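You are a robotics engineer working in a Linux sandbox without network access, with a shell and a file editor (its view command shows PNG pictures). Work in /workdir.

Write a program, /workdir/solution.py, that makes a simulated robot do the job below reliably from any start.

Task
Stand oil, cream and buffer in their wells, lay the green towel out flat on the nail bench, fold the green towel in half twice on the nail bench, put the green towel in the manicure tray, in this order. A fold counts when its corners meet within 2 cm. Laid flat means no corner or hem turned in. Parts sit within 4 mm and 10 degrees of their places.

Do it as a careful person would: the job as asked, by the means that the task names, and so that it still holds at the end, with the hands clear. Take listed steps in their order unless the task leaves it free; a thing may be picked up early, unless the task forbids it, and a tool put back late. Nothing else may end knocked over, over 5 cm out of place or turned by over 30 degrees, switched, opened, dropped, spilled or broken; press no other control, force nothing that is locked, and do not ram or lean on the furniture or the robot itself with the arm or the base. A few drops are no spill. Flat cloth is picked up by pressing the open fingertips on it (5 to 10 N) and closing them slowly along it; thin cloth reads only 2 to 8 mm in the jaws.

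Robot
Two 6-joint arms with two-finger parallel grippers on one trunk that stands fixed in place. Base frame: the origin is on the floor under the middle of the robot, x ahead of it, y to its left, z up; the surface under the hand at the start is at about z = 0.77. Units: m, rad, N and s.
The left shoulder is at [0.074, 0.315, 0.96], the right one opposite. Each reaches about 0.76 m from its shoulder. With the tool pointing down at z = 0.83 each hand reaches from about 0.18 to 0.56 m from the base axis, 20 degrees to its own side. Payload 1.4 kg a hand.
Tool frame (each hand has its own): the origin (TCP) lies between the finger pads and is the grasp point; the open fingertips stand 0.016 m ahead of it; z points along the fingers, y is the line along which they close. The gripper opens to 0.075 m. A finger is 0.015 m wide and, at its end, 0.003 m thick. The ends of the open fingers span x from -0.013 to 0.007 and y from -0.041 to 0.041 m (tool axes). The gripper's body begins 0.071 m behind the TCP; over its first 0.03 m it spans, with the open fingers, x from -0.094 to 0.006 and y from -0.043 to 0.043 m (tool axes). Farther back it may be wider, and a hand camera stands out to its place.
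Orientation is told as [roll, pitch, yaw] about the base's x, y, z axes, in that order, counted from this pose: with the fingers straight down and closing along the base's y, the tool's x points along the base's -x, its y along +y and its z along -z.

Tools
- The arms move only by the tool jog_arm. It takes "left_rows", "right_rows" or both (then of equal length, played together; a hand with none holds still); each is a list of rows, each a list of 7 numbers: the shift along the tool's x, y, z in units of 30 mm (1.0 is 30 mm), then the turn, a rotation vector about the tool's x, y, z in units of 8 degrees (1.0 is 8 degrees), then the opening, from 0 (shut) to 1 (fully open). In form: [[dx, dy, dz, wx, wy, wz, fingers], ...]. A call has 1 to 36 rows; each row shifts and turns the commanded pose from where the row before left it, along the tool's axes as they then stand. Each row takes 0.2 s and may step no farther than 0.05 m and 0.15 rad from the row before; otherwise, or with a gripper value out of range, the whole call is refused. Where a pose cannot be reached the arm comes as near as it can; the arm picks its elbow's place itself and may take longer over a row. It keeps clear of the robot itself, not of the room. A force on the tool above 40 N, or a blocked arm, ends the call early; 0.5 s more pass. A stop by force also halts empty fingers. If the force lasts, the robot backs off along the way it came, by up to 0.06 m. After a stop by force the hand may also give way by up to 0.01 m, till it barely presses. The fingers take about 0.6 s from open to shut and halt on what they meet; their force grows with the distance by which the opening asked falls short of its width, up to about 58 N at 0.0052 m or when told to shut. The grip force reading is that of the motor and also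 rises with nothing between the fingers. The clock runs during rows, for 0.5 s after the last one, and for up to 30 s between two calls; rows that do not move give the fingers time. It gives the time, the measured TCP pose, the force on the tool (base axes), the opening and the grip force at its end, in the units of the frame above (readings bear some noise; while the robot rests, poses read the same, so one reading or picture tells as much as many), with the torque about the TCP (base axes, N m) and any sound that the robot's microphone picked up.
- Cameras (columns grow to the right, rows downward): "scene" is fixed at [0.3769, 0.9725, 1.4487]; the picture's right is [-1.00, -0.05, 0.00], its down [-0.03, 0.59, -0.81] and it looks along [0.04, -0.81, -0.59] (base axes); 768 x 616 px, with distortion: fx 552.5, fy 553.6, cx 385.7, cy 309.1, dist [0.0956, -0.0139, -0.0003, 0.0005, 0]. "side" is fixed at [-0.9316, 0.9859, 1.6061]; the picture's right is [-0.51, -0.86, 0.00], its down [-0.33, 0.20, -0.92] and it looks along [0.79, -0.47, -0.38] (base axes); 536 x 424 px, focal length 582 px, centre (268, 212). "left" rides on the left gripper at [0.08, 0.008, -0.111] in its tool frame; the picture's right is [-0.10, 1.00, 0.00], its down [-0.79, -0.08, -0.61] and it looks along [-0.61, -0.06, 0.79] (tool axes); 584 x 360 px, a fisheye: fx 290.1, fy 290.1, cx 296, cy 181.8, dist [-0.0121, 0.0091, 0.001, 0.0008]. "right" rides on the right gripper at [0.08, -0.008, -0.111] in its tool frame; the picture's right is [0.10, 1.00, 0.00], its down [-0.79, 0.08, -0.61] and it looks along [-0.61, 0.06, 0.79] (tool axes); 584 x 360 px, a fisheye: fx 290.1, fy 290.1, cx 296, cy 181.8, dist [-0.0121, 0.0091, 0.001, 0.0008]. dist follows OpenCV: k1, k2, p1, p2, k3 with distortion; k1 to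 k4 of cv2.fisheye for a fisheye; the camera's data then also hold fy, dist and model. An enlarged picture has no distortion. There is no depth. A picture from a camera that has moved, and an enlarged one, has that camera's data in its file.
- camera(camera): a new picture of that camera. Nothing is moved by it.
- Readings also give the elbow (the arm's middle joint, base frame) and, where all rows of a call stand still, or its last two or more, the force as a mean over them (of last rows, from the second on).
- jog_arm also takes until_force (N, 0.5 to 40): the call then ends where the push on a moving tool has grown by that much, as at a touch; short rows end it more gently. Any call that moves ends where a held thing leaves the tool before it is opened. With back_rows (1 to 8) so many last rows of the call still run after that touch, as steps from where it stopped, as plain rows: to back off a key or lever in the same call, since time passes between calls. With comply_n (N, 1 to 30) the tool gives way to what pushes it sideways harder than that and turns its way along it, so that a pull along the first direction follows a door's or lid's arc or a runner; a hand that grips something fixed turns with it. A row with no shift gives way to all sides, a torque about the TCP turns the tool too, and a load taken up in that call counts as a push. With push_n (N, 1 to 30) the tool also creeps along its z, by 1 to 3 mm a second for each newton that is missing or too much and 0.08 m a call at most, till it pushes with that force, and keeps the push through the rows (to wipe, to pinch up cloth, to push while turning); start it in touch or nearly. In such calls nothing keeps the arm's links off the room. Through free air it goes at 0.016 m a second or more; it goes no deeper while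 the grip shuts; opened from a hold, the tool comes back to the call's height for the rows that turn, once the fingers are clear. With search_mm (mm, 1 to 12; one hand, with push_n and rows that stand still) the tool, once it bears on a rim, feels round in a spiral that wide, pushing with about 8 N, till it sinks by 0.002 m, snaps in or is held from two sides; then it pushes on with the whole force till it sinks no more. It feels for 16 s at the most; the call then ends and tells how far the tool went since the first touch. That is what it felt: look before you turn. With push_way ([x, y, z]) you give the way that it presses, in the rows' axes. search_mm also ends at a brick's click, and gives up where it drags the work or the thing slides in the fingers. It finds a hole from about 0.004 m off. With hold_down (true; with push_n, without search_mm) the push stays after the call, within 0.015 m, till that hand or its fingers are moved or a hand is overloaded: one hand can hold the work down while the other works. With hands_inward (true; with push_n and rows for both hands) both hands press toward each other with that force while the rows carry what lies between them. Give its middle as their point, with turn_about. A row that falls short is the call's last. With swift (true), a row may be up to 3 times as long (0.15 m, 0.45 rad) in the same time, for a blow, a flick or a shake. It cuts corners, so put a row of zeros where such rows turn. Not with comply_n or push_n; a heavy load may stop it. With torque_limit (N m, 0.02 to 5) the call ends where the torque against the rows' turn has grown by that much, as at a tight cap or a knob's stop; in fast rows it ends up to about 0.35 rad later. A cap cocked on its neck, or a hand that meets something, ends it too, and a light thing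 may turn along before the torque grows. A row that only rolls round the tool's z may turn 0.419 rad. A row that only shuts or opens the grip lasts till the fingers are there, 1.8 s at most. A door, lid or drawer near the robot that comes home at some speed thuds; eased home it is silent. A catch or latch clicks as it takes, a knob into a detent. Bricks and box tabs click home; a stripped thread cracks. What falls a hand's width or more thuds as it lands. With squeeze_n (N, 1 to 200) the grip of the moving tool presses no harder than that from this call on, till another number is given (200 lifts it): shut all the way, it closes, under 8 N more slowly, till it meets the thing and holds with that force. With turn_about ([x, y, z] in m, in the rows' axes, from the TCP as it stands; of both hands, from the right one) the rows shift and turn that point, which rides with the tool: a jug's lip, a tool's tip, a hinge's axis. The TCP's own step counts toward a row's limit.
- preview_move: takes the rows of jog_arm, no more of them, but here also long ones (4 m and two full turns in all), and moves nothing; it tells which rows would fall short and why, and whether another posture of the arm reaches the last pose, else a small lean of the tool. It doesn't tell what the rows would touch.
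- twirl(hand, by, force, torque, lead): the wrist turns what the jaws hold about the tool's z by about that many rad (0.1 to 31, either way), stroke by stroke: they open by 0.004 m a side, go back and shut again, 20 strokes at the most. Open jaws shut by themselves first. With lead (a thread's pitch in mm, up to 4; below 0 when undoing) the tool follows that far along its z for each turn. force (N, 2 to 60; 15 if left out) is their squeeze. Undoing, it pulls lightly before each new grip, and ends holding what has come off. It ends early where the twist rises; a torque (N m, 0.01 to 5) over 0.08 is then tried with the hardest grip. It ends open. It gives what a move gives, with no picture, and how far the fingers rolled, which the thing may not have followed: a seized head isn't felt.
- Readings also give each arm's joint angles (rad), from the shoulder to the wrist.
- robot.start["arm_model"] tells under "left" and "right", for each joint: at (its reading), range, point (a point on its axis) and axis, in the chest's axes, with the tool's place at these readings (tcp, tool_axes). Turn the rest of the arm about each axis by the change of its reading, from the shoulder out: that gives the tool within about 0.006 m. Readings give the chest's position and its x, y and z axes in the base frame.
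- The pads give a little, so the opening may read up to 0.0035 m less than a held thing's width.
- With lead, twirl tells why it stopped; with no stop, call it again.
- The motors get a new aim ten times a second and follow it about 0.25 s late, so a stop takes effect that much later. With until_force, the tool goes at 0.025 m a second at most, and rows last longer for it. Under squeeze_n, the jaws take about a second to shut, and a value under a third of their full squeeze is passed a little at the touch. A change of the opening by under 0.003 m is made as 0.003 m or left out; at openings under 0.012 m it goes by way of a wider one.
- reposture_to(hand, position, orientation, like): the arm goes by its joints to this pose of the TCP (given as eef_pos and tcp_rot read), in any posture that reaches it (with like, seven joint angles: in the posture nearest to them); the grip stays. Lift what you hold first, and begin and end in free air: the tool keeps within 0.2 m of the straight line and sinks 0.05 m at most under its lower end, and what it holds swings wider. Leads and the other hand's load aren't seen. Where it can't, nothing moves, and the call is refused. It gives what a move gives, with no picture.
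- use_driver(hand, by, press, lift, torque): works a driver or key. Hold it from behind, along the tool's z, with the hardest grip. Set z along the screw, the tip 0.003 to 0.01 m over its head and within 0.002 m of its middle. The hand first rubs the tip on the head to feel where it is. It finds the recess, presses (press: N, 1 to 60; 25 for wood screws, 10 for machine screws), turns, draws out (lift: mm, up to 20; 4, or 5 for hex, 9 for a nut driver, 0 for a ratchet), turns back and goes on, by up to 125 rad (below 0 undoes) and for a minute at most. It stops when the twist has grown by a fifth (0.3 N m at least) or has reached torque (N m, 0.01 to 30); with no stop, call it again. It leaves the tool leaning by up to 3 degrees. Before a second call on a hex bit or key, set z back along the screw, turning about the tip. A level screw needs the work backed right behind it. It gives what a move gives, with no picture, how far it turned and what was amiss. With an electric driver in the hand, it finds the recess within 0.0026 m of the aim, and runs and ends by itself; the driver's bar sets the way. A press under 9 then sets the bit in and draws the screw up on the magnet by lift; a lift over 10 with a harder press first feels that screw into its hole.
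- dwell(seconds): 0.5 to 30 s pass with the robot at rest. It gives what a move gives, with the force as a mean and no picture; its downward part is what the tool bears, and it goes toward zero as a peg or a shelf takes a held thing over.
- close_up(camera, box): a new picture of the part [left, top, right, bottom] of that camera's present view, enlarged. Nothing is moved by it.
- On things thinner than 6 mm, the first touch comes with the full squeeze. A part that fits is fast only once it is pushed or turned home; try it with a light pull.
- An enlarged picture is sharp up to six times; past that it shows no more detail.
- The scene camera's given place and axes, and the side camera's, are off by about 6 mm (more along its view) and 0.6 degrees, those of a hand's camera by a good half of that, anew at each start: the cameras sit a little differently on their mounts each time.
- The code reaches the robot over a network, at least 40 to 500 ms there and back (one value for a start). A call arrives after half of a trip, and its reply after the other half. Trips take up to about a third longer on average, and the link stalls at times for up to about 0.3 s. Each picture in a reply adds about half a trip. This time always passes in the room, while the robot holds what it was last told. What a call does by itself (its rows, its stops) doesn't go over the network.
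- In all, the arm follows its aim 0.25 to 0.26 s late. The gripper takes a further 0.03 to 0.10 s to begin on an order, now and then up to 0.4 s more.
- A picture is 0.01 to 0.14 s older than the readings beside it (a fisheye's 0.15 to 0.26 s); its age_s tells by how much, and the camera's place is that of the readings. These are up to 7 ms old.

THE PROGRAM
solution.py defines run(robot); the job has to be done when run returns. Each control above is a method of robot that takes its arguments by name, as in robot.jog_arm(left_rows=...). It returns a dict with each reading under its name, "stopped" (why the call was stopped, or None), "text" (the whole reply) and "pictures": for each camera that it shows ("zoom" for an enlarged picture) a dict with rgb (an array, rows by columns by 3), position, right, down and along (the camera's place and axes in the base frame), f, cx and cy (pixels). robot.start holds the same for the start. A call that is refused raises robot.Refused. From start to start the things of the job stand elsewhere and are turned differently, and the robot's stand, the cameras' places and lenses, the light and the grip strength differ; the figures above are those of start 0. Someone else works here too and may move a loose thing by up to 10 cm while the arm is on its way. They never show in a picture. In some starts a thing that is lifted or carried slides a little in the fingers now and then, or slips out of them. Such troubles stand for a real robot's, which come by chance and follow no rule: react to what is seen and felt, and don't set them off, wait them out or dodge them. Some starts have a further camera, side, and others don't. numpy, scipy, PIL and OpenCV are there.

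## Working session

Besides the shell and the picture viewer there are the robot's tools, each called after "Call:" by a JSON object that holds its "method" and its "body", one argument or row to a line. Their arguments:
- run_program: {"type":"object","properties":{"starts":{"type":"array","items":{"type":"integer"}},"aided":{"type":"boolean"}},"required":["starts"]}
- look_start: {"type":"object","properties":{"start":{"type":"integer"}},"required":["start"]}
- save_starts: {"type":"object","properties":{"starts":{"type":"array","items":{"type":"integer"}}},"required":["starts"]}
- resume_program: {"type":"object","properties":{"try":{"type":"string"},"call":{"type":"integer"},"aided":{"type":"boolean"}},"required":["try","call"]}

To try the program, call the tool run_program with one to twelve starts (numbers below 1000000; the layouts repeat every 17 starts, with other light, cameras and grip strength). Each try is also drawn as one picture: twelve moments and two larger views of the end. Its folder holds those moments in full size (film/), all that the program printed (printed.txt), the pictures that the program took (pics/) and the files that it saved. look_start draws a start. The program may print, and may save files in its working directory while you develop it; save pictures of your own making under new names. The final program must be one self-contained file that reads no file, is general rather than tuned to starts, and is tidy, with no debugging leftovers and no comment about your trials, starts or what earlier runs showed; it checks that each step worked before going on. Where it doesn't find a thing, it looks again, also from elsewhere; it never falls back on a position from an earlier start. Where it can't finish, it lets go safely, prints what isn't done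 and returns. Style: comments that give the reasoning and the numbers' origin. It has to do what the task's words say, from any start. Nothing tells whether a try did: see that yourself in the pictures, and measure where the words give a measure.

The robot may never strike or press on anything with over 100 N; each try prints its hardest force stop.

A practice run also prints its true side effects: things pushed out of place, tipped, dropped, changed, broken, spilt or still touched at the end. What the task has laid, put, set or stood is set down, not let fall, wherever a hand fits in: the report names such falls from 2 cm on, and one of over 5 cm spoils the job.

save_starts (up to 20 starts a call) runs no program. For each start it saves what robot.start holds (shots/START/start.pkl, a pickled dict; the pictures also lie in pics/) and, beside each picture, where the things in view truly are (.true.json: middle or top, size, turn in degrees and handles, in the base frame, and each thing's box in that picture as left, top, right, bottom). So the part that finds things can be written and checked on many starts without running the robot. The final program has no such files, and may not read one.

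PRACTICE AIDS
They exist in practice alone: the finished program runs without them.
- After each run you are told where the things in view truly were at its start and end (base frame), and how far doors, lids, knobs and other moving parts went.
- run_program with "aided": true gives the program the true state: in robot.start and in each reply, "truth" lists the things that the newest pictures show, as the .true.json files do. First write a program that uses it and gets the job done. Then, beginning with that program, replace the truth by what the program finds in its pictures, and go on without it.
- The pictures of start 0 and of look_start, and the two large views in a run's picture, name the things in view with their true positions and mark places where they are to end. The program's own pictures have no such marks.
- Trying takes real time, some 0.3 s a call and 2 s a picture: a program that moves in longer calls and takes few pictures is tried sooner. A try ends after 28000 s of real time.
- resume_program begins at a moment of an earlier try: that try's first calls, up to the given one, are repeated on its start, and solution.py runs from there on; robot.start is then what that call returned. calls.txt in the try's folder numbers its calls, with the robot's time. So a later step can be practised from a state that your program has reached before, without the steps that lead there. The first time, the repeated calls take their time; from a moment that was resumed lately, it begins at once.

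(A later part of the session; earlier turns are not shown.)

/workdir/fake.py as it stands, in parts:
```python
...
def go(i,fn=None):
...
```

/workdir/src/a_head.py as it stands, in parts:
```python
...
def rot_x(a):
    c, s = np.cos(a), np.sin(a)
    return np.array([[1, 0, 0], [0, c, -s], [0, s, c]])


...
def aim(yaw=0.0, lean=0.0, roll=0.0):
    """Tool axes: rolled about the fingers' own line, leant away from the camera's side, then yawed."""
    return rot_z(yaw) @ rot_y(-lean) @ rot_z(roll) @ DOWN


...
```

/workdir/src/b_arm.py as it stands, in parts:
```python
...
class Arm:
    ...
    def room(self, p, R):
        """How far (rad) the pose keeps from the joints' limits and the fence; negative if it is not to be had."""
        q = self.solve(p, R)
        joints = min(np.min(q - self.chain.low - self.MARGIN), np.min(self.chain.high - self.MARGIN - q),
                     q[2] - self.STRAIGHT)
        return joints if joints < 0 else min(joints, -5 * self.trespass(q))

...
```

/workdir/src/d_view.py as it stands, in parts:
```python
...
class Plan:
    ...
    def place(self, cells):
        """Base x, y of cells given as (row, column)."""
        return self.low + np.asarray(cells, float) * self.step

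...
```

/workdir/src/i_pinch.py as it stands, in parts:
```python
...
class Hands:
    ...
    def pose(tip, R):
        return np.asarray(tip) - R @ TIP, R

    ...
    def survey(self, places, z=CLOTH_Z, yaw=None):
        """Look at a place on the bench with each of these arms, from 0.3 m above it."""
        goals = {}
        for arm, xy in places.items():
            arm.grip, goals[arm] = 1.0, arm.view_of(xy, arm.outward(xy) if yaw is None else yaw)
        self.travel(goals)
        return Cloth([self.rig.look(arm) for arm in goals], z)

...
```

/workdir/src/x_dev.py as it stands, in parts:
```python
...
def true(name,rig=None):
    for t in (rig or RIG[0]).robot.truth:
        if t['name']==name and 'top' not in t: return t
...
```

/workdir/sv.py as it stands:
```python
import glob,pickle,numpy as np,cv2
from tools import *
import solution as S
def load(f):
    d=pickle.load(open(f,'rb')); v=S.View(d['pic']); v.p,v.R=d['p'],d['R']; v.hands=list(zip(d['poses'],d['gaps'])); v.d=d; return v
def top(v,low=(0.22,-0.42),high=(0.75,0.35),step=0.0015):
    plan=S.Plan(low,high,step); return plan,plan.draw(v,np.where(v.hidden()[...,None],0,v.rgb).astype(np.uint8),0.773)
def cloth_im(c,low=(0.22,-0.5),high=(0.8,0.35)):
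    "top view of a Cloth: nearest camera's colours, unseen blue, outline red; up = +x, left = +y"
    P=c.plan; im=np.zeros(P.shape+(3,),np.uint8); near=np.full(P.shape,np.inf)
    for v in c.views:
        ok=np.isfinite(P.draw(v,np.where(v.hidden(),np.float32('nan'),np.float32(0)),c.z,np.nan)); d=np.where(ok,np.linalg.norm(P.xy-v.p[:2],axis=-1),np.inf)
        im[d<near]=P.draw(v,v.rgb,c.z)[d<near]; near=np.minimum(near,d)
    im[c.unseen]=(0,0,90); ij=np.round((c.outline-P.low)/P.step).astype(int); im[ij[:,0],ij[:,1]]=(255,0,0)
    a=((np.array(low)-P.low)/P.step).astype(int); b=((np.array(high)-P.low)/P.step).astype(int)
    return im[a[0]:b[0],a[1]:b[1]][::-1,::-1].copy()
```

```bash
cd /workdir && cut -c1-230 runs/022_start12/log.txt && ls runs/022_start12 && cat big.py
```

```text
 299.6    5 #130 cached
 299.6    5 #130 bench edge -4.4 middle -37.0 mirror -3.9 gauge -0.1
 306.1   31 #135  centre left [-3.7 -0. ] 273.1 true 2.1 272.4
 306.1   38 #136  centre right [-7.4 -0.1] 262.4 true 6.6 264.1
 314.3   58 #141  press left [-1.4  1.3 -0.8] [ 2.1 -0.7  9.7] lean 0 yaw -89 open 48
 314.3   58 #141  press right [ 2.1 -0.1 -2.9] [2.7 0.7 7.2] lean 1 yaw -270 open 48
 322.5  104 #142  shut left [ 1.9  2.6 -1.2] 4.5 
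 322.5  104 #142  shut right [ 1.8 -0.4 -3.3] 4.8 
 324.0  119 #143  took [('left', np.float64(4.5)), ('right', np.float64(4.8))] [[380, 241, 3], [382, -170, 3], [615, -167, 3], [614, 246, 3]] open 0.89 top 0.806
 327.0  139 #144  hangs [np.float64(4.5), np.float64(4.5)] [array([565.2, 200.6, 905.4]), array([ 565.9, -137.1,  901.1])] [[558, 234, 14], [567, -171, 11], [572, -170, 13], [564, 234, 16]] open 0.12 top 0.921  
 330.1  161 #145  down [array([401.8, 197.8, 785. ]), array([ 400.3, -142. ,  784.9])] [[514, 234, 3], [518, -179, 3], [525, -177, 7], [523, 234, 7]] open 0.49 top 0.803 
 338.6  187 #150 pairs 03:[-9, 0, -4] 12:[-7, -2, -4] max 413
 345.8  203 #153  centre left [-0.   2.1] 434.9 true -0.4
 350.9  214 #156  press left [ 1.8 -0.6  4.9] [-0.5  1.   8. ] lean 20 yaw 0 open 52
 360.7  269 #158  shut left [ 7.4 -5.9  5.1] 8.4 
 362.6  279 #159  took [('left', np.float64(8.1))] [[508, 217, 3], [512, -169, 3], [519, -168, 7], [517, 218, 7]] open 0.47 top 0.822
 367.7  313 #161  hangs 8.1 [439.4 255.6 999.3] [[472, 272, 29], [474, 257, 24], [497, 248, 40], [473, 284, 35]] open 0.09 top 1.017 
 372.6  337 #163  down [443.6  -7.9 789.2] [[469, 196, 8], [471, 193, 3], [497, 155, 7], [475, 198, 12]] open 0.27 top 0.809 
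 388.4  418 #167 packet [431.2  79.7] [228.1 144.7] turn 10 [[469, 197, 8], [471, 193, 3], [497, 155, 7], [475, 198, 12]] open 0.28 top 0.800
 388.4  418 #167 pairs 03:[-6, -1, -4] 12:[-26, 38, -4] 01:[-2, 4, 5] 32:[-22, 43, 5] max 50
 398.9  447 #171  press left [ 2.2 -0.2  3.3] [-1.5 -1.2 11.1] lean 12 yaw -80 open 55
 402.1  481 #173  shut left [25.9  2.7  9.5] 8.7 
 404.0  494 #174  took [('left', np.float64(8.1))] [[464, 193, 8], [466, 190, 3], [493, 151, 6], [470, 194, 12]] open 0.23 top 0.833
 406.5  527 #177  hangs 8.1 [437.8  81.5 913. ] [[411, 131, 20], [407, 125, 11], [449, 126, 8], [429, 141, 24]] open 0.13 top 0.946  
 409.8  552 #179  down [409.1  77.4 792. ] [[415, 144, 3], [405, 142, 4], [445, 134, 3], [434, 153, 3]] open 0.20 top 0.827 
 417.2  587 #183 packet [435.  87.] [216. 138.] turn 0 [[431, 149, 3], [420, 149, 6], [460, 136, 3], [451, 156, 3]] open 0.22 top 0.821
 417.2  587 #183 pairs 03:[-20, -7, 0] 12:[-40, 13, 3] 01:[11, 0, -3] 32:[-9, 20, 0] max 42
 429.0  642 #188  press left [2.2 0.6 7.8] [-3.8  0.8 17.2] lean 1 yaw -89 open 70
 432.3  685 #190  shut left [15.8  3.1  8.8] 18.5 
 434.2  704 #191  took [('left', np.float64(17.6))] [[472, 173, 3], [458, 173, 11], [473, 142, 6], [481, 163, 3]] open 0.15 top 0.848
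 436.1  734 #193  hangs 17.6 [435.5  87.6 845.4] [[465, 178, 35], [450, 176, 44], [461, 142, 27], [472, 173, 35]] open 0.15 top 0.888 
 445.8  791 #198 packet [440.9  88.7] [215.3 134.3] turn -4 [[465, 180, 3], [455, 177, 3], [455, 143, 8], [474, 176, 3]] open 0.21 top 0.822
 445.8  791 #198 pairs 03:[-9, 4, 0] 12:[0, 34, -5] 01:[10, 3, 0] 32:[19, 33, -5] max 39
 454.6  832 #203  press left [0.4 2.8 6. ] [ 7.  -7.2  9.5] lean 14 yaw -4 open 55
 457.7  862 #205  shut left [ 1.1 15.3  8.4] 8.4 
 459.5  873 #206  took [('left', np.float64(8.1))] [[465, 181, 3], [455, 177, 3], [451, 147, 7], [478, 176, 3]] open 0.20 top 0.827
 464.0  913 #208  hangs 8.1 [453.9 288.6 989.9] [[501, 273, 32], [488, 272, 21], [517, 268, 47], [520, 283, 56]] open 0.07 top 1.018 
 468.7  953 #210  down [437.1  28.7 784.1] [[508, 223, 3], [497, 219, 3], [517, 189, 7], [519, 204, 10]] open 0.25 top 0.812 
 474.2  982 #214 packet [448.3 114.7] [223.7 151.3] turn -2 [[508, 226, 3], [496, 223, 3], [517, 193, 7], [519, 207, 10]] open 0.27 top 0.809
 474.2  982 #214 pairs 03:[-11, 19, -7] 12:[-21, 30, -4] 01:[12, 3, 0] 32:[2, 14, 3] max 37
 474.2  982 #214 end
calls.txt
film
film.png
log.txt
pics
printed.txt
s001_survey.pkl
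s002_survey.pkl
s003_first_fold.pkl
s004_first_fold.pkl
s005_survey.pkl
s006_survey.pkl
s007_second_fold.pkl
s008_shut.pkl
s009_hang.pkl
s010_down.pkl
s011_survey.pkl
s012_shut.pkl
s013_hang.pkl
s014_hang.pkl
s015_down.pkl
s016_survey.pkl
s017_shut.pkl
s018_hang.pkl
s019_survey.pkl
s020_shut.pkl
s021_hang.pkl
s022_down.pkl
s023_survey.pkl
solution.py
"big.py cols width file...: raw pictures, larger"
import sys
from sv import *
ims=[]; W=int(sys.argv[2])
for pat in sys.argv[3:]:
  for f in sorted(glob.glob('runs/'+pat+'*.pkl')):
    v=load(f); t=v.d['towel']; z=W/v.rgb.shape[1]; im=cv2.resize(v.rgb,None,fx=z,fy=z,interpolation=cv2.INTER_AREA if z<1 else cv2.INTER_CUBIC)
    if t:
        C=np.array(t['own_corners'])@v.d['gauge'][0].T+v.d['gauge'][1]
        for k,q in enumerate(v.project(C)*z): cv2.putText(im,str(k),(int(q[0])-3,int(q[1])+4),0,0.4,(255,0,0),1)
    cv2.putText(im,f[5:-4],(4,14),0,0.45,(255,255,0),1); ims.append(im[:int(W*0.85)])
save(grid(ims,int(sys.argv[1])),'a.png'); print(len(ims))
```

```bash
cd /workdir && python3 big.py 3 600 022_start12/s007 022_start12/s008 022_start12/s009 022_start12/s010 022_start12/s011 022_start12/s012 022_start12/s013 022_start12/s016 022_start12/s018
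```

```text
9
```

View /workdir/v/a.png

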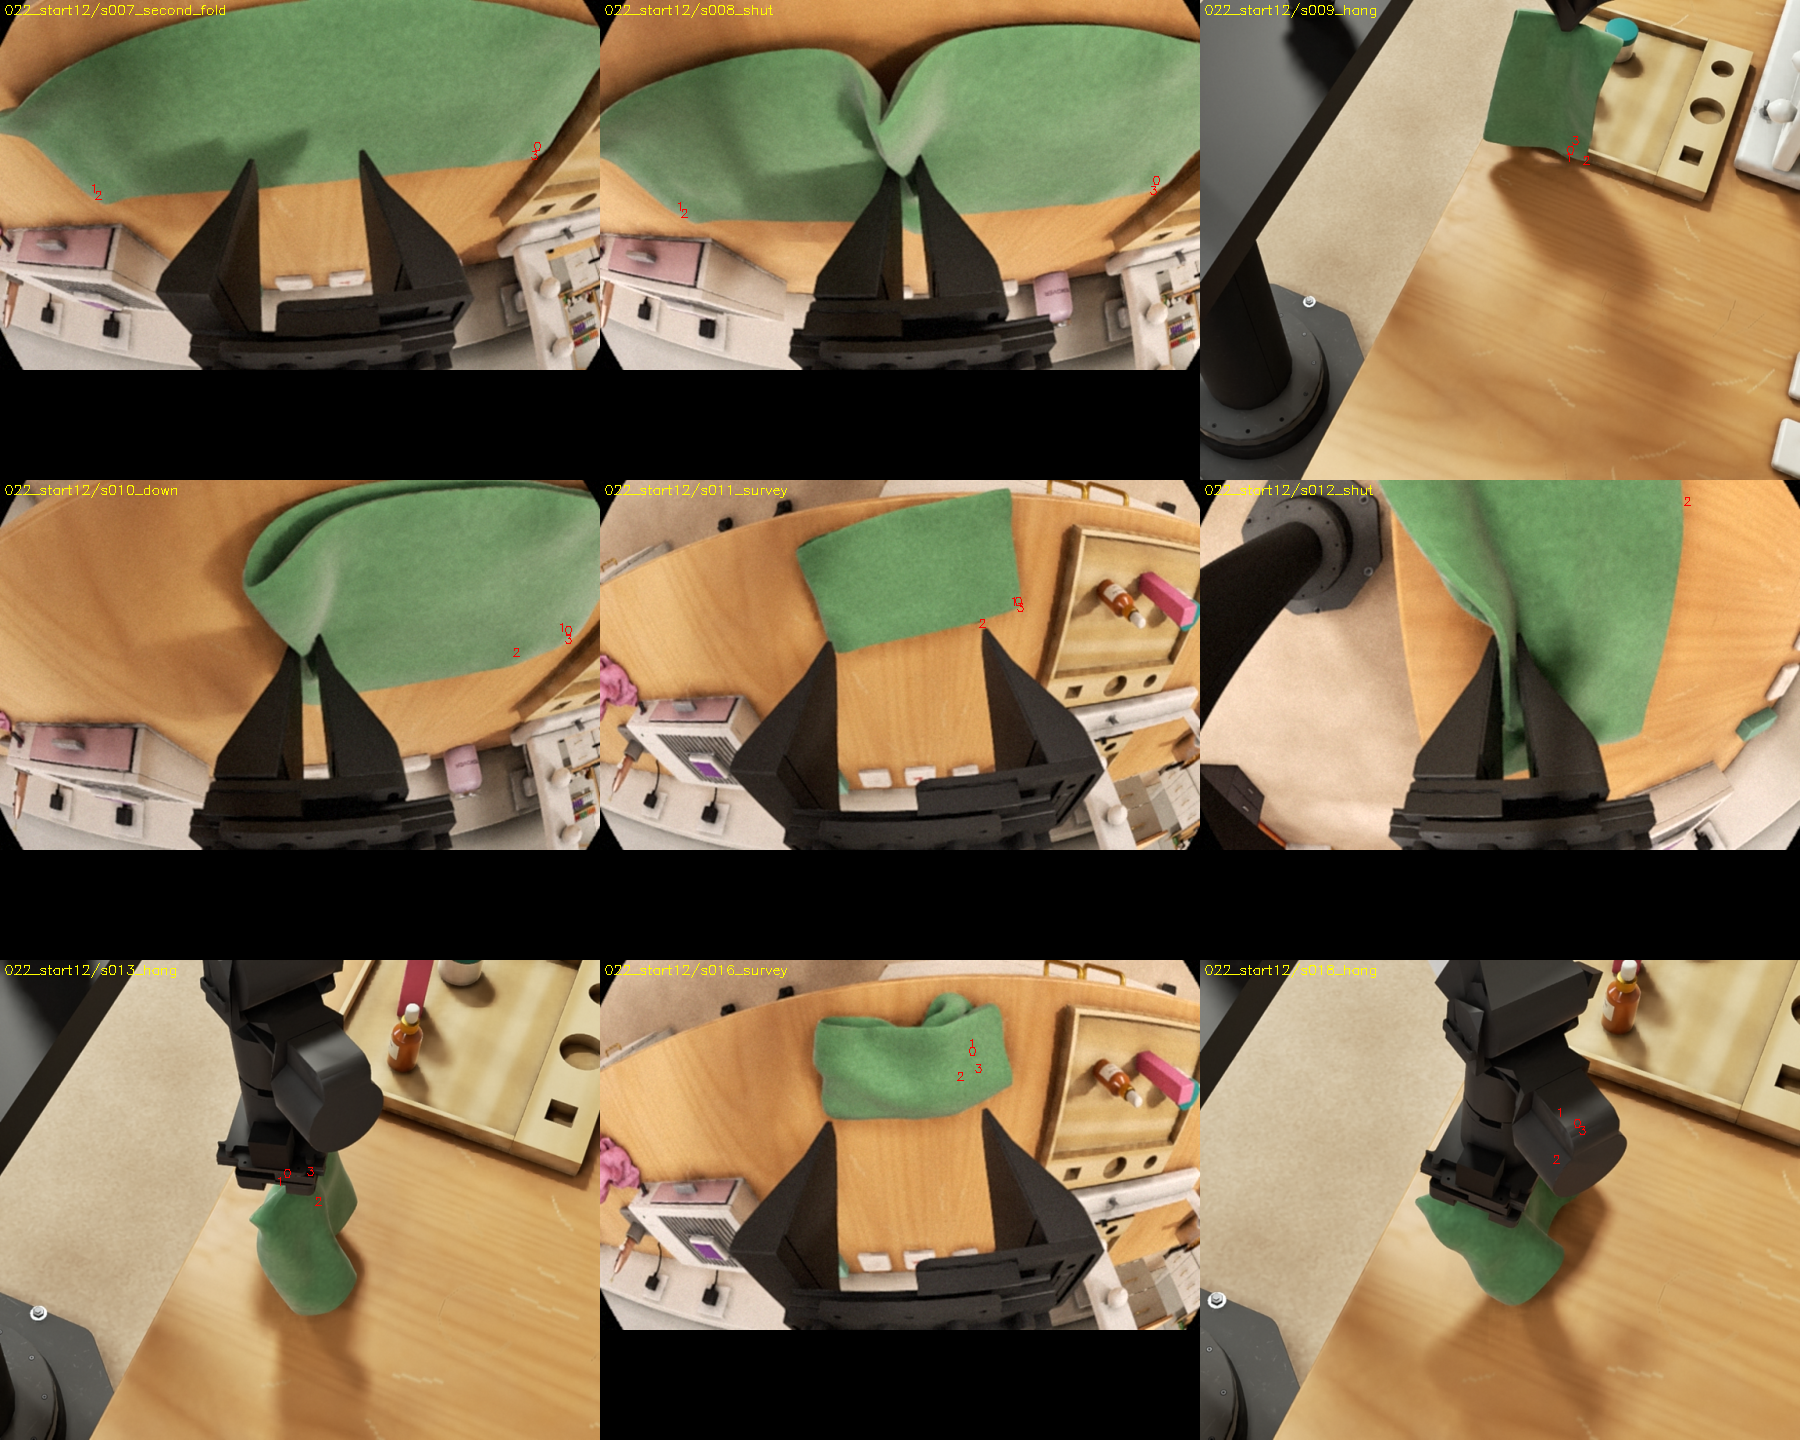

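```bash
cd /workdir
cat > t_reach2.py <<'E'
import fake, numpy as np, solution as S, sys
def f(fk,h):
    B=h.bench; L,R=h.rig.arms
    def lean(arm,v,tilt,u=0.095,hs=(-0.01,0.05)):
        for a in np.arange(0,1.2,0.02):
            Rm=S.rot_x(tilt)@S.aim(0,a)
            if min(arm.room(*h.pose(B.place(u,v,z),Rm)) for z in hs)>0.02: return round(np.degrees(a))
    # rot_x(+) turns a downward tool toward +y (left)
    print('edge %.3f mid %.3f tray %.0f'%(B.edge,B.middle,np.degrees(fk.tray.yaw)),
      '| L rel',[lean(L,v,0) for v in (-0.18,-0.13)],
      '| R pick',[lean(R,v,-0.12) for v in (0.2,0.1,0.05,0.0)],
      '| L loop t.2',[lean(L,v,-0.2) for v in (0,-0.1,-0.15,-0.2)],'t.5',[lean(L,v,-0.5) for v in (0,-0.1,-0.15,-0.2)])
    fk.trace.append(('left',B.place(0,0,0.3),S.aim(),0.07))
import io,contextlib
for i in range(17):
    s=io.StringIO()
    with contextlib.redirect_stdout(s): fake.go(i,f)
    print(i,s.getvalue().split('\n')[0])
E
python3 t_reach2.py; python3 - <<'E'
import json
for i in range(17):
    T=json.load(open(f'/workdir/shots/{i}/pics/000_scene.true.json'))['things']
    b=[t for t in T if t['name']=='nail bench'][0]['top']; tr=[t for t in T if t['name']=='manicure tray'][0]
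    m=min((tr['centre'][1]-0.145+b[1]-0.26)/2,b[1]-0.02); e=b[0]-0.215
    out=[]
    for t in T:
        if 'top' in t or t['name'] in('manicure tray','green towel','cuticle oil','hand cream','nail buffer'): continue
        c=t.get('centre')
        if c and c[0]-e<0.26 and -0.8<c[1]-m<0.2 and c[2]>0.77:
            cs=t.get('corners'); out.append((t['name'],round(c[0]-e,2),round(c[1]-m,2),round(max(p[1] for p in cs)-m,2) if cs else None))
    print(i,'tray v',round(tr['centre'][1]-m,2),'u',round(tr['centre'][0]-e,3),out)
E
```

```text
0 edge 0.307 mid 0.045 tray 4 | L rel [23, 9] | R pick [None, 37, 21, 7] | L loop t.2 [0, 0, 2, 14] t.5 [0, 0, 0, 0]
1 edge 0.307 mid -0.105 tray 91 | L rel [None, 63] | R pick [21, 0, 0, 0] | L loop t.2 [2, 30, 54, None] t.5 [0, 6, 21, 47]
2 edge 0.307 mid 0.027 tray -90 | L rel [29, 14] | R pick [None, 30, 16, 3] | L loop t.2 [0, 0, 6, 18] t.5 [0, 0, 0, 0]
3 edge 0.357 mid -0.121 tray -91 | L rel [None, None] | R pick [26, 6, 0, 0] | L loop t.2 [16, 47, None, None] t.5 [1, 22, 40, None]
4 edge 0.307 mid -0.123 tray -87 | L rel [None, None] | R pick [15, 0, 0, 0] | L loop t.2 [6, 37, None, None] t.5 [0, 10, 28, None]
5 edge 0.307 mid -0.023 tray -90 | L rel [48, 29] | R pick [48, 16, 3, 0] | L loop t.2 [0, 6, 18, 37] t.5 [0, 0, 0, 10]
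6 edge 0.307 mid -0.079 tray -89 | L rel [None, 50] | R pick [29, 2, 0, 0] | L loop t.2 [0, 21, 39, None] t.5 [0, 0, 13, 30]
7 edge 0.307 mid -0.030 tray -92 | L rel [52, 31] | R pick [45, 14, 2, 0] | L loop t.2 [0, 8, 22, 40] t.5 [0, 0, 1, 13]
8 edge 0.307 mid -0.055 tray 88 | L rel [63, 40] | R pick [37, 7, 0, 0] | L loop t.2 [0, 14, 30, 54] t.5 [0, 0, 6, 21]
9 edge 0.357 mid -0.122 tray -90 | L rel [None, None] | R pick [25, 5, 0, 0] | L loop t.2 [17, 48, None, None] t.5 [1, 22, 41, None]
10 edge 0.407 mid -0.079 tray -89 | L rel [None, 68] | R pick [46, 23, 15, 8] | L loop t.2 [19, 42, 63, None] t.5 [7, 23, 38, None]
11 edge 0.357 mid -0.032 tray -90 | L rel [60, 41] | R pick [52, 23, 13, 3] | L loop t.2 [0, 19, 32, 52] t.5 [0, 2, 13, 25]
12 edge 0.357 mid 0.027 tray -90 | L rel [38, 24] | R pick [None, 39, 25, 15] | L loop t.2 [0, 7, 17, 30] t.5 [0, 0, 1, 10]
13 edge 0.357 mid 0.027 tray -90 | L rel [38, 24] | R pick [None, 39, 25, 15] | L loop t.2 [0, 7, 17, 30] t.5 [0, 0, 1, 10]
14 edge 0.307 mid -0.055 tray 96 | L rel [63, 40] | R pick [37, 7, 0, 0] | L loop t.2 [0, 14, 30, 54] t.5 [0, 0, 6, 21]
15 edge 0.257 mid -0.122 tray -90 | L rel [None, None] | R pick [5, 0, 0, 0] | L loop t.2 [0, 26, 58, None] t.5 [0, 0, 15, 48]
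16 edge 0.357 mid -0.124 tray -91 | L rel [None, None] | R pick [25, 5, 0, 0] | L loop t.2 [17, 48, None, None] t.5 [1, 23, 42, None]
0 tray v 0.4 u 0.163 [('dust extractor switch', 0.22, -0.48, None), ('pink t-shirt', 0.15, -0.6, -0.5)]
1 tray v 0.47 u 0.162 []
2 tray v 0.37 u 0.16 []
3 tray v 0.37 u 0.162 []
4 tray v 0.37 u 0.161 []
5 tray v 0.37 u 0.16 []
6 tray v 0.36 u 0.16 []
7 tray v 0.36 u 0.155 []
8 tray v 0.4 u 0.155 []
9 tray v 0.37 u 0.16 []
10 tray v 0.36 u 0.154 []
11 tray v 0.36 u 0.165 []
12 tray v 0.37 u 0.16 []
13 tray v 0.37 u 0.16 []
14 tray v 0.44 u 0.157 []
15 tray v 0.37 u 0.16 []
16 tray v 0.37 u 0.163 []
```

```bash
cd /workdir && sed -n 1,75p src/e_tray.py && cat src/g_items.py
```

```text
# ----------------------------------------------------------------------------------------------- tray

class Tray:
    """The manicure tray: its place, and the edges of its top face, measured in enlarged pictures.

    Its own x runs along the row of wells, its y from the open part to the wells; z = 0 is the top face.
    """

    TOP, FLOOR = BENCH_Z + 0.022, BENCH_Z + 0.006
    DEPTH = TOP - FLOOR
    HALF = np.array([0.136, 0.138])
    OPEN_MIDDLE, OPEN_HALF = np.array([0.0, -0.030]), np.array([0.130, 0.102])
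    WELLS = {"oil": (-0.085, 0.105), "cream": (0.0, 0.105), "buffer": (0.085, 0.105)}
    WELL_HALF = {"oil": 0.0157, "cream": 0.0237, "buffer": 0.0132}

    def __init__(self, xy, yaw):
        self.p, self.yaw = at(xy, self.TOP), yaw
        self.R = rot_z(yaw)

    def to_base(self, own):
        own = np.asarray(own, float)
        return self.p + (at(own, 0) if own.shape == (2,) else own) @ self.R.T

    def to_own(self, xy):
        return (np.asarray(xy)[..., :2] - self.p[:2]) @ self.R[:2, :2]

    def box(self, margin, height=0.0):
        return self.to_base([[sx * (self.HALF[0] + margin), sy * (self.HALF[1] + margin), z]
                             for sx in (-1, 1) for sy in (-1, 1) for z in (0, height)])

    def well(self, name):
        return at(self.to_base(self.WELLS[name]), self.FLOOR)

    def level(self, xy):
        """The height at which a thing would stand at these places: NaN on the rims, where nothing can."""
        own = self.to_own(xy)
        block = (abs(own[:, 0]) < self.HALF[0]) & (abs(own[:, 1] - 0.105) < 0.025)
        return np.select([np.all(abs(own - self.OPEN_MIDDLE) < self.OPEN_HALF - 0.008, 1), block,
                          np.any(abs(own) > self.HALF + 0.008, 1)], [self.FLOOR, self.TOP, BENCH_Z], np.nan)

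    def solids(self):
        """The three rims and the block with the wells."""
        (x, y), back = self.HALF, self.OPEN_MIDDLE[1] + self.OPEN_HALF[1]
        parts = [((x - 0.003, 0), (0.003, y)), ((0.003 - x, 0), (0.003, y)), ((0, 0.003 - y), (x, 0.003)),
                 ((0, (back + y) / 2), (x, (y - back) / 2))]
        return [Solid(self.to_base(middle), self.TOP, half, self.yaw) for middle, half in parts]

    @classmethod
    def edges(cls):
        """Points on the top face's edges, and at each the direction into the face."""
        points, inward = [], []

        def rectangle(middle, half, sign, step):
            for axis, end in itertools.product((0, 1), (-1, 1)):
                normal = np.eye(2)[axis] * end
                for s in np.arange(-half[1 - axis] + step, half[1 - axis] - step / 2, step):
                    points.append(np.asarray(middle) + normal * half[axis] + np.eye(2)[1 - axis] * s)
                    inward.append(sign * normal)

        rectangle((0, 0), cls.HALF, -1, 0.005)
        rectangle(cls.OPEN_MIDDLE, cls.OPEN_HALF, 1, 0.005)
        rectangle(cls.WELLS["buffer"], [cls.WELL_HALF["buffer"]] * 2, 1, 0.002)
        for name in ("oil", "cream"):
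            for angle in np.arange(0, 2 * np.pi, 0.002 / cls.WELL_HALF[name]):
                points.append(cls.WELLS[name] + cls.WELL_HALF[name] * way(angle))
                inward.append(way(angle))
        return tuple(np.c_[np.array(a), np.zeros(len(a))] for a in (points, inward))


TRAY_EDGE, TRAY_INWARD = Tray.edges()


def paleness(view, sigma):
    """High on the tray's top face, which is brighter than its walls and less red than the bench; NaN off wood."""


# ------------------------------------------------------------------------------------ oil, cream and buffer

def tint(view, colours):
    """An image that is above zero on these colours. Thresholds lie halfway to the tray's nearest other colour."""
    r, g, b = np.moveaxis(blurred(view.rgb, 0.8) + 8, -1, 0)
    images = {"pink": lambda: np.minimum((r - g) / (r + g) - 0.08, 1.5 * (b - g) / (b + g) + 0.02),
              "teal": lambda: 0.6 * (np.minimum(b, g) - r) / (np.minimum(b, g) + r) - 0.12,
              "amber": lambda: np.minimum((r - 1.55 * g) / (r + g + 60), (g - b) / (g + b) - 0.1),
              "white": lambda: np.minimum((b - r) / (b + r) + 0.14, 0.12 - abs(r - g) / (r + g))}
    image = np.max([images[colour]() for colour in colours.split()], 0)
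    return np.where(view.hidden(surely=True), np.nan, 2 * np.clip(image, -0.3, 0.3)).astype(np.float32)


def prism(radius, low, high, sides=32):
    angles = (np.arange(sides) + 0.5) * 2 * np.pi / sides
    return np.array([at(radius * way(a), z) for a in angles for z in (low, high)])


def outline(view, points):
    """Places 2 mm apart on the outline of a convex shape, and the way into the shape at each, in the picture."""
    uv = view.project(points)
    hull = cv2.convexHull(uv.astype(np.float32), returnPoints=False)[:, 0]
    places, inward = [], []
    for i, j in zip(hull, np.roll(hull, -1)):
        count = max(int(dist(points[i], points[j]) / 0.002), 1)
        places.extend(points[i] + ((np.arange(count) + 0.5) / count)[:, None] * (points[j] - points[i]))
        inward.extend([way(heading(uv[j] - uv[i]) + np.pi / 2)] * count)
    return np.array(places), np.array(inward)


class Item:
    """A thing that goes into a well. Its parts are convex shapes of known colours, measured in enlarged pictures."""

    def __init__(self, name, width, height, hold, parts, square=False):
        self.name, self.width, self.height, self.parts, self.square = name, width, height, parts, square
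        self.hold = hold    # height of the TCP over the foot: the fingertips stay 5 mm or more above the well's rim
        self.foot, self.yaw = None, 0.0

    def solid(self):
        if self.square:
            return Solid(self.foot, self.foot[2] + self.height, [self.width / 2] * 2, self.yaw)
        return Solid(self.foot, self.foot[2] + self.height, radius=self.width / 2)

    def search(self, views, tray, bench):
        """The foot at which the parts cover most of their colours: in the tray, or on the bench round it."""
        xy = Plan((bench.edge, tray.p[1] - 0.26), (bench.edge + 0.32, tray.p[1] + 0.26), 0.004).xy.reshape(-1, 2)
        feet = np.c_[xy, tray.level(xy)][np.isfinite(tray.level(xy))]
        cover = 1.0
        for view, (colours, shape) in itertools.product(views, self.parts):
            # The colour has to fill the outline, and must end at it; a thing in front only weakens the first test.
            middle, image = shape.mean(0), np.clip(np.nan_to_num(tint(view, colours)) * 10, 0, 1)
            spokes = outline(view, tray.p + shape)[0][::3] - tray.p - middle
            core, inside, outside = (
                sample(image, view.project(feet[:, None] + middle + points)).mean(1)
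                for points in (spokes / 2, spokes - 0.002 * unit(spokes), spokes + 0.004 * unit(spokes)))
            cover = cover * np.maximum(core / 2 + inside - 1.5 * outside, 0.05)
        return feet[np.argmax(cover)]

    def fit(self, views, foot, axes, loose=False, sunk=0.0):
        """Move the shape till its outline fits the pictures. Returns its foot, its axes and the share that fits.

        It stays upright on its level unless it is loose, as in the fingers; so much of it may be sunk in a well.
        """
        pairs = [(k, view, tint(view, colours), np.maximum(shape, [-1, -1, sunk]))
                 for k, view in enumerate(views) for colours, shape in self.parts]
        # How far it may be off in shift and turn. Blur and shade also swell each outline a little, and shift it up,
        # down and in depth; sideways they act alike on both edges, so that direction is the one to trust.
        sizes = np.r_[0.01, 0.01, 0.004 * loose, [0.01 * loose] * 2, 0.3 * self.square,
                      [0.0007 * loose, 0.002 * loose] * len(views), [0.0002] * len(pairs)]
        x = np.zeros(len(sizes))
        placed = lambda x: (foot + (x * sizes)[:3], rot_vec((x * sizes)[3:6]) @ axes)
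        for reach in (6, 4, 2, 1.2):    # mm
            p, R = placed(x)
            matches = []
            for k, view, image, shape in pairs:
                pixel = 1000 * dist(view.p, p) / view.f[0]
                places, inward = outline(view, p + shape @ R.T)
                edge, weight = match_edges(image, view.project(places), inward, max(reach / pixel, 2))
                matches.append((k, view, (places - p) @ R, edge, inward * pixel, weight))
            weights, scale = np.concatenate([match[-1] for match in matches]), 0.25 * reach + 0.1

            def misses(x):
                (p, R), (shifts, swells) = placed(x), np.split((x * sizes)[6:], [2 * len(views)])
                return np.concatenate([
                    np.sum((view.project(p + shifts[2 * k] * UP + shifts[2 * k + 1] * unit(p - view.p) + own @ R.T) - edge)
                           * inward, 1) - 1000 * swell for (k, view, own, edge, inward, _), swell in zip(matches, swells)])

            robust = lambda r: np.sign(r) * scale * np.sqrt(np.log1p((r / scale) ** 2))
            x = least_squares(lambda x: np.r_[weights * robust(misses(x)), x], x, max_nfev=15).x
        self.swell = (x * sizes)[6:]  #DEV
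        return placed(x) + (np.mean((weights > 0.3) & (abs(misses(x)) < 0.8)),)

    def locate(self, views, tray, bench, near=None):
        """Find the item standing upright in some pictures, near a place or anywhere. Returns whether it was found."""
        guesses = [(near, 0.0)] if near is not None else [(self.search(views, tray, bench), 0.0),
                                                          (tray.well(self.name), Tray.DEPTH)]
        yaws = self.yaw + np.radians([0, 30, 60] if self.square else [0])
        foot, axes, share = max((self.fit(views, foot, rot_z(yaw), sunk=sunk) for foot, sunk in guesses for yaw in yaws),
                                key=lambda fit: fit[2])
        self.share = share  #DEV
        if share > 0.25:
            self.foot, self.yaw = foot, heading(axes[:, 0])
        return share > 0.25


def items():
    return [Item("oil", 0.030, 0.082, 0.038, [("amber", prism(0.015, 0.001, 0.047)),
                                              ("white", prism(0.0063, 0.066, 0.08, 12))]),
            Item("cream", 0.047, 0.046, 0.037, [("teal", prism(0.0228, 0.035, 0.0457)),
                                                ("white teal", prism(0.023, 0.0015, 0.0455))]),
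            Item("buffer", 0.025, 0.090, 0.05, [("pink", prism(0.0172, 0.0003, 0.0897, 4))], square=True)]


class Stander:
    """Stands the items in their wells, with the left hand."""

    SPARE = 0.024   # how much wider than an item the fingers are opened

    def __init__(self, rig, tray, bench):
        self.rig, self.arm, self.tray, self.bench, self.items = rig, rig.left, tray, bench, items()

    def seated(self, item):
        return dist(item.foot, self.tray.well(item.name)) < 0.004

    def survey(self):
        """Find the tray and the items. One may hide another, so the scene camera and the hand's work together."""
        missing = self.items
        for dy, yaw in ((0.0, 0.0), (-0.1, 0.7), (0.1, -0.5)):
            self.tray, view = track_tray(self.rig, self.tray)
            self.rig.travel({self.arm: self.arm.view_of(self.tray.p[:2] + [-0.03, dy], yaw)}, rest=2)
            views = [view, self.look(self.arm)]
            missing = [item for item in missing if not item.locate(views, self.tray, self.bench)]
            log('survey', [(i.name, round(i.share, 2), off_item(i)) for i in self.items])
            if not missing:
                return
        raise Trouble("the %s is nowhere to be seen standing" % missing[0].name)

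    def look(self, arm, at_points=None):
        """A picture whose camera is placed by the tray's edges in it, which is finer than the arm's readings."""
        view = self.rig.look(arm, at_points)
        fitted = copy.copy(view)
        count = search_camera(fitted, self.tray, 0.02 if arm else 0.004, 0.004)[0]
        log('  look', arm and arm.name, count, mm(view.on_level(fitted.project(self.tray.p), Tray.TOP) - self.tray.p))
        return fitted if count >= 40 else view

    @staticmethod
    def pose(item, foot, yaw, lean, back=0.0):
        """The tool's pose on an item, or drawn back from it along a line from which the camera sees all of it."""
        return foot + item.hold * UP - back * aim(yaw, lean / 2)[:, 2], aim(yaw, lean)

    def plan(self, item):
        """The lean, the yaws for taking and setting, and the lift, that keep the hand clearest of the other items."""
        arm, well = self.arm, self.tray.well(item.name)
        others = [other.solid() for other in self.items if other is not item]
        options = []
        for lean in np.radians(np.arange(0, 46, 5)):
            ends = []
            for foot, faces in ((item.foot, item.yaw), (well, self.tray.yaw)):
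                yaws = wrap(faces + np.arange(4) * np.pi / 2) if item.square else np.radians(np.arange(-70, 71, 10))
                found = []
                for yaw in yaws:
                    poses = [self.pose(item, foot, yaw, lean, back) for back in (0, 0.03, 0.09)]
                    if min(arm.room(*pose) for pose in poses) > 0.02:
                        clear = min(clearance(hand_points(*pose, item.width + self.SPARE), others) for pose in poses)
                        # More than 18 mm of room gains nothing; then the straighter wrist wins.
                        found.append((min(clear, 0.018) - 0.004 * abs(wrap(yaw - arm.outward(foot))), yaw))
                ends.append(max(found, default=(-1.0, 0.0)))
            options.append((min(ends)[0] + 0.2 * max(ends)[0] - 0.006 * lean, lean, ends[0][1], ends[1][1]))
        score, lean, take, put = max(options)
        if score < 0:
            raise Lost("the hand has no room round the %s" % item.name)
        # Carried low, a thing that slips has not far to fall.
        for lift in Tray.DEPTH + np.array([0.008, 0.02, 0.035, 0.05, 0.07, 0.09]):
            stops = [(item.foot + t * (well - item.foot) + lift * UP, take + t * (put - take)) for t in np.linspace(0, 1, 12)]
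            points = [np.vstack([hand_points(*self.pose(item, foot, yaw, lean), item.width), foot + prism(0.6 * item.width, 0, 0)])
                      for foot, yaw in stops[1:-1]]
            if clearance(np.vstack(points), others) > 0.01:
                break
        log('plan', item.name, 'score', mm(score), np.round(np.degrees([lean, take, put])), 'lift', mm(lift))
        return lean, take, put, lift

    def hold_at(self, foot, axes):
        """Note where the item in the fingers is, in the tool's axes."""
        p, R = self.arm.pose()
        self.held = R.T @ (foot - p), R.T @ axes

    def held_place(self):
        p, R = self.arm.pose()
        return p + R @ self.held[0], R @ self.held[1]

    def holding(self, foot, yaw):
        """The tool's pose that brings the held item upright to this place."""
        R = rot_z(yaw) @ self.held[1].T
        return foot - R @ self.held[0], R

    def stand(self, item):
        """One attempt at bringing an item from where it stands into its well."""
        rig, arm = self.rig, self.arm
        lean, take, put, lift = self.plan(item)
        foot, well = item.foot, self.tray.well(item.name)
        pose = lambda back=0.0: {arm: self.pose(item, foot, take, lean, back)}
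        arm.grip = min((item.width + self.SPARE) / 0.075, 1.0)
        rig.travel(pose(0.09), rest=2)
        # Someone may have moved it while the arm was on its way.
        if not any(item.locate([rig.look(*eye)], self.tray, self.bench, foot) and dist(item.foot, foot) < 0.006
                   for eye in ((arm,), (None, self.tray.box(0.07, 0.1)))):
            raise Lost("the %s is not where it was" % item.name)
        log(' again', round(item.share, 2), mm(item.foot - foot), off_item(item))
        rig.move(pose(0.02), speed=0.12)
        rig.settle(pose(), 0.002)
        rig.fingers({arm: 0.0}, squeeze_n=40)
        try:
            # The fingers centre the item between them; across them it stays where it stood.
            p, R = arm.pose()
            self.hold_at(foot + R[:, 1] * np.dot(p - item.hold * UP - foot, R[:, 1]), rot_z(take))
            self.taken = self.held[1]
            self.check(item)
            self.check(item, rig.move({arm: [self.holding(foot + lift * UP, take), self.holding(well + lift * UP, put)]}, speed=0.1))
            if not self.insert(item, put):
                # On the rim it would topple, so it goes back to where it stood.
                rig.move({arm: [self.holding(well + lift * UP, put), self.holding(foot + lift * UP, take),
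                                self.holding(foot, take)]}, speed=0.1)
        finally:
            rig.fingers({arm: min((item.width + self.SPARE) / 0.075, 1.0)}, rows=3, squeeze_n=200)
            p, R = arm.pose()
            rig.move({arm: (p - 0.09 * aim(arm.yaw(), lean / 2)[:, 2], R)}, speed=0.1)

    def check(self, item, stopped=None):
        if abs(self.arm.gap - item.width) > 0.006:
            raise Lost("the %s is not in the fingers" % item.name)

    def sight(self, item):
        """See where the held item is: the hand's camera fixes it across the fingers, the scene camera along them."""
        views = [self.look(self.arm), self.look(None, self.tray.box(0.01, 0.06))]
        foot, axes, share = item.fit(views, self.held_place()[0], self.arm.pose()[1] @ self.taken, loose=True)
        log(' sight', round(share, 2), 'moved', mm(foot - self.held_place()[0]), np.round(np.degrees(vec_of(axes @ self.held_place()[1].T)), 1), 'at', mm(foot - self.tray.well(item.name)), 'true', true_foot(item) is not None and mm(true_foot(item) - foot), 'swell', mm(item.swell), keep_sight(item, views, *self.held_place(), self.tray))
        if share > 0.15:
            self.hold_at(foot, axes)

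    def line_up(self, goal):
        """Bring the held foot just above a place, on the arc by which the shoulder alone would lower it there."""
        arm = self.arm
        for _ in range(14):
            foot, J = self.held_place()[0], arm.chain.jacobian(arm.q + arm.offset)[:, :3]
            levers = J[:3] + np.cross(J[3:].T, foot - arm.pose()[0]).T
            steps = np.linalg.solve(levers, goal - foot)
            # Turret and elbow set where the arc meets the rim's level; the shoulder only keeps 4 mm above it.
            across = np.linalg.norm(levers - np.outer(levers[:, 1], levers[2] / levers[2, 1]), axis=0)
            steps[1] += 0.004 / levers[2, 1]
            far = abs(steps) * [across[0], abs(levers[2, 1]), across[2]] > [0.0003, 0.002, 0.0004]
            if not far.any():
                break
            self.rig.inch(arm, np.r_[far * (0.5 * steps + 0.15 * arm.PLAY[:3] * np.sign(steps)), 0, 0, 0])
        log('  lined', _, mm(steps * [across[0], abs(levers[2, 1]), across[2]]))

    def insert(self, item, yaw):
        """Lower the held item into its well, which leaves it less than a millimetre all round."""
        rig, arm, well = self.rig, self.arm, self.tray.well(item.name)
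        depth = lambda: Tray.TOP - self.held_place()[0][2]
        # Should it land on the rim, it is lifted and tried a millimetre aside. Sliding would drag the tray along.
        for attempt, aside in enumerate([(0, 0), (0, 0), (1, 0), (-1, 0), (0, 0), (0, 1), (0, -1), (2, 0), (-2, 0)]):
            if attempt in (0, 1, 4):
                self.sight(item)
            if attempt == 0 or np.linalg.norm(vec_of(self.held_place()[1] @ rot_z(-yaw))) > 0.035:
                rig.settle({arm: self.holding(well + (Tray.DEPTH + 0.006) * UP, yaw)}, 0.0012, 3)
            self.line_up(well + at(0.001 * np.array(aside), Tray.DEPTH - 0.0005))
            stalls = 0
            while depth() < 0.004 and stalls < 2:
                before = depth()
                self.check(item, rig.inch(arm, np.array([0, 0.011, 0, 0, 0, 0])))
                stalls += (1 if before > -0.002 else 0.5) * (depth() < before + 0.001)
            log(' probe', aside, mm(self.held_place()[0] - well), np.round(np.degrees(vec_of(self.held_place()[1] @ rot_z(-yaw))), 1), arm.force)
            p, R = arm.pose()
            if depth() > 0.004:
                rig.move({arm: (p - (Tray.DEPTH - depth()) * UP, R)}, speed=0.03, free=False)
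                log(' bottom', mm(self.held_place()[0] - well), arm.force)
                if depth() > 0.008:
                    return True
            rig.move({arm: (at(p, p[2] + depth() + 0.006), R)}, speed=0.05)
        return False

    def run(self):
        self.survey()
        for item in self.items:
            for _ in range(5):
                if self.seated(item):
                    break
                try:
                    self.stand(item)
                except Lost as lost:
                    log('lost:', lost)
                self.survey()
            if not self.seated(item):
                raise Trouble("the %s does not stand in its well" % item.name)
```

```bash
cd /workdir && cat src/d_view.py | sed -n 1,115p; cat build.sh src/x_run.py; python3 - <<'E'
import pickle,glob
for f in sorted(glob.glob('runs/022_start12/s00[5-7]*.pkl')+glob.glob('runs/021_start12/s0*survey.pkl')): d=pickle.load(open(f,'rb')); print(f,d['towel']['top_z'],d['towel']['lies_open'])
E
```

```text
# ------------------------------------------------------------------------------------------- pictures

class View:
    """A picture with its camera: p is the camera's place, the columns of R are its right, down and along."""

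    def __init__(self, picture):
        self.picture, self.rgb = picture, picture["rgb"]
        self.p = np.array(picture["position"], float)
        self.R = Rotation.from_matrix(np.array([picture[k] for k in ("right", "down", "along")]).T).as_matrix()
        self.f = np.array([picture["f"], picture.get("fy", picture["f"])])
        self.c = np.array([picture["cx"], picture["cy"]])
        self.model, self.k = picture.get("model"), picture.get("dist")

    def copy(self):
        return View(self.picture)

    def pixels(self, c):
        """Pixels of points given in the camera's own axes."""
        k = self.k
        if self.model == "fisheye":
            r = np.hypot(c[..., 0], c[..., 1]) + 1e-12
            t = np.arctan2(r, c[..., 2])
            t2 = t * t
            xy = c[..., :2] * (t * (1 + t2 * (k[0] + t2 * (k[1] + t2 * (k[2] + t2 * k[3])))) / r)[..., None]
        else:
            xy = c[..., :2] / np.maximum(c[..., 2:], 1e-6)
            if self.model == "radial":
                x, y = xy[..., 0], xy[..., 1]
                r2 = np.minimum(x * x + y * y, 2.0)
                g = 1 + r2 * (k[0] + r2 * (k[1] + r2 * k[4]))
                xy = np.stack([x * g + 2 * k[2] * x * y + k[3] * (r2 + 2 * x * x),
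                               y * g + k[2] * (r2 + 2 * y * y) + 2 * k[3] * x * y], -1)
        return xy * self.f + self.c

    def project(self, points):
        return self.pixels((np.asarray(points, float) - self.p) @ self.R)

    def rays(self, uv):
        """Unit directions, in base axes, of the rays through pixels."""
        goal = (np.asarray(uv, float) - self.c) / self.f
        xy = goal.copy()
        for _ in range(8):
            if self.model == "fisheye":
                t = np.linalg.norm(xy, axis=-1, keepdims=True)
                c = np.concatenate([unit(xy) * np.sin(t), np.cos(t)], -1)
            else:
                c = np.concatenate([xy, np.ones_like(xy[..., :1])], -1)
            xy = xy + goal - (self.pixels(c) - self.c) / self.f
        return unit(c) @ self.R.T

    def on_level(self, uv, z):
        """Where the rays through pixels meet the level z."""
        d = self.rays(uv)
        return self.p + d * (z - self.p[2]) / d[..., 2:]

    def sees(self, points, border=0):
        uv, size = self.project(points), np.array(self.rgb.shape[1::-1])
        return np.all((uv >= border) & (uv <= size - 1 - border), axis=-1)

    def hidden(self, surely=False):
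        """The pixels that a hand may cover, or surely does, or that lie outside a fisheye's circle."""
        mask = np.zeros(self.rgb.shape[:2], np.uint8)
        for (p, R), gap in self.hands:
            for block in hand_blocks(gap):
                c = (p + block @ R.T - self.p) @ self.R
                if c[:, 2].min() > 0.01:
                    cv2.fillConvexPoly(mask, cv2.convexHull(np.clip(self.pixels(c), -5e3, 5e3).astype(np.int32)), 1)
        # The blocks are a few pixels off; what is as dark as the hand and close to them belongs to it too.
        grown = lambda image, size: cv2.dilate(image.astype(np.uint8), np.ones((size, size), np.uint8)) > 0
        red = blurred(self.rgb, 1.0)[..., 0]
        dark = (np.ptp(blurred(self.rgb, 1.0), axis=-1) < 0.25 * red + 4) & (red < 0.5 * np.percentile(red, 80))
        mask = grown(dark & grown(mask, 9), 3) if surely else grown(mask, 7) | grown(dark & grown(mask, 31), 7)
        if self.model == "fisheye":
            rows, columns = np.indices(mask.shape)
            mask |= np.hypot(columns - self.c[0], rows - self.c[1]) > self.f[0]
        return mask


def sample(image, uv, outside=0.0):
    """Bilinear values of an image at an array of pixels."""
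    uv = np.clip(uv, -1e4, 1e4).astype(np.float32)
    shape, count = uv.shape[:-1], uv[..., 0].size
    flat = np.concatenate([uv.reshape(-1, 2), np.zeros((-count % 1024, 2), np.float32)]).reshape(-1, 1024, 2)
    values = cv2.remap(image, flat, None, cv2.INTER_LINEAR, borderMode=cv2.BORDER_CONSTANT,
                       borderValue=(outside,) * 4)
    return values.reshape((-1,) + image.shape[2:])[:count].reshape(shape + image.shape[2:])


def blurred(image, sigma):
    return cv2.GaussianBlur(image.astype(np.float32), (0, 0), sigma)


class Plan:
    """A grid on a level, for maps as seen from above: rows run along x, columns along y."""

    def __init__(self, low, high, step):
        self.low, self.step = np.array(low, float), step
        self.xy = np.stack(np.meshgrid(np.arange(low[0], high[0], step), np.arange(low[1], high[1], step),
                                       indexing="ij"), -1)
        self.shape = self.xy.shape[:2]

    def points(self, z):
        return np.concatenate([self.xy, np.full(self.shape + (1,), z)], -1)

    def draw(self, view, image, z, outside=0.0):
        return sample(image, view.project(self.points(z)), outside)

    def place(self, cells):
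        """Base x, y of cells given as (row, column)."""
        return self.low + np.asarray(cells, float) * self.step

    def value(self, image, xy, outside=0.0):
        return sample(image.astype(np.float32), ((np.asarray(xy)[..., :2] - self.low) / self.step)[..., ::-1], outside)

#!/bin/bash
cd /workdir; cat src/[a-w]_*.py src/x_dev.py ${@:-src/x_run.py} > solution.py; python3 -m py_compile solution.py && date

@guarded
def run(robot):
    global SWEEP
    rig=RIG[0]=Rig(Rec(robot))
    tray,bench=dev_setup(rig)
    hands=Hands(rig,bench,tray.solids()+[bench.extractor])
    Spreader(hands).run()
    checkpoint(rig,'flat')
runs/021_start12/s001_survey.pkl 0.78 0.98
runs/021_start12/s002_survey.pkl 0.78 0.98
runs/021_start12/s010_survey.pkl 0.795 0.52
runs/021_start12/s011_survey.pkl 0.795 0.52
runs/021_start12/s016_survey.pkl 0.8 0.3
runs/022_start12/s005_survey.pkl 0.8 0.51
runs/022_start12/s006_survey.pkl 0.8 0.51
runs/022_start12/s007_second_fold.pkl 0.8 0.51
```

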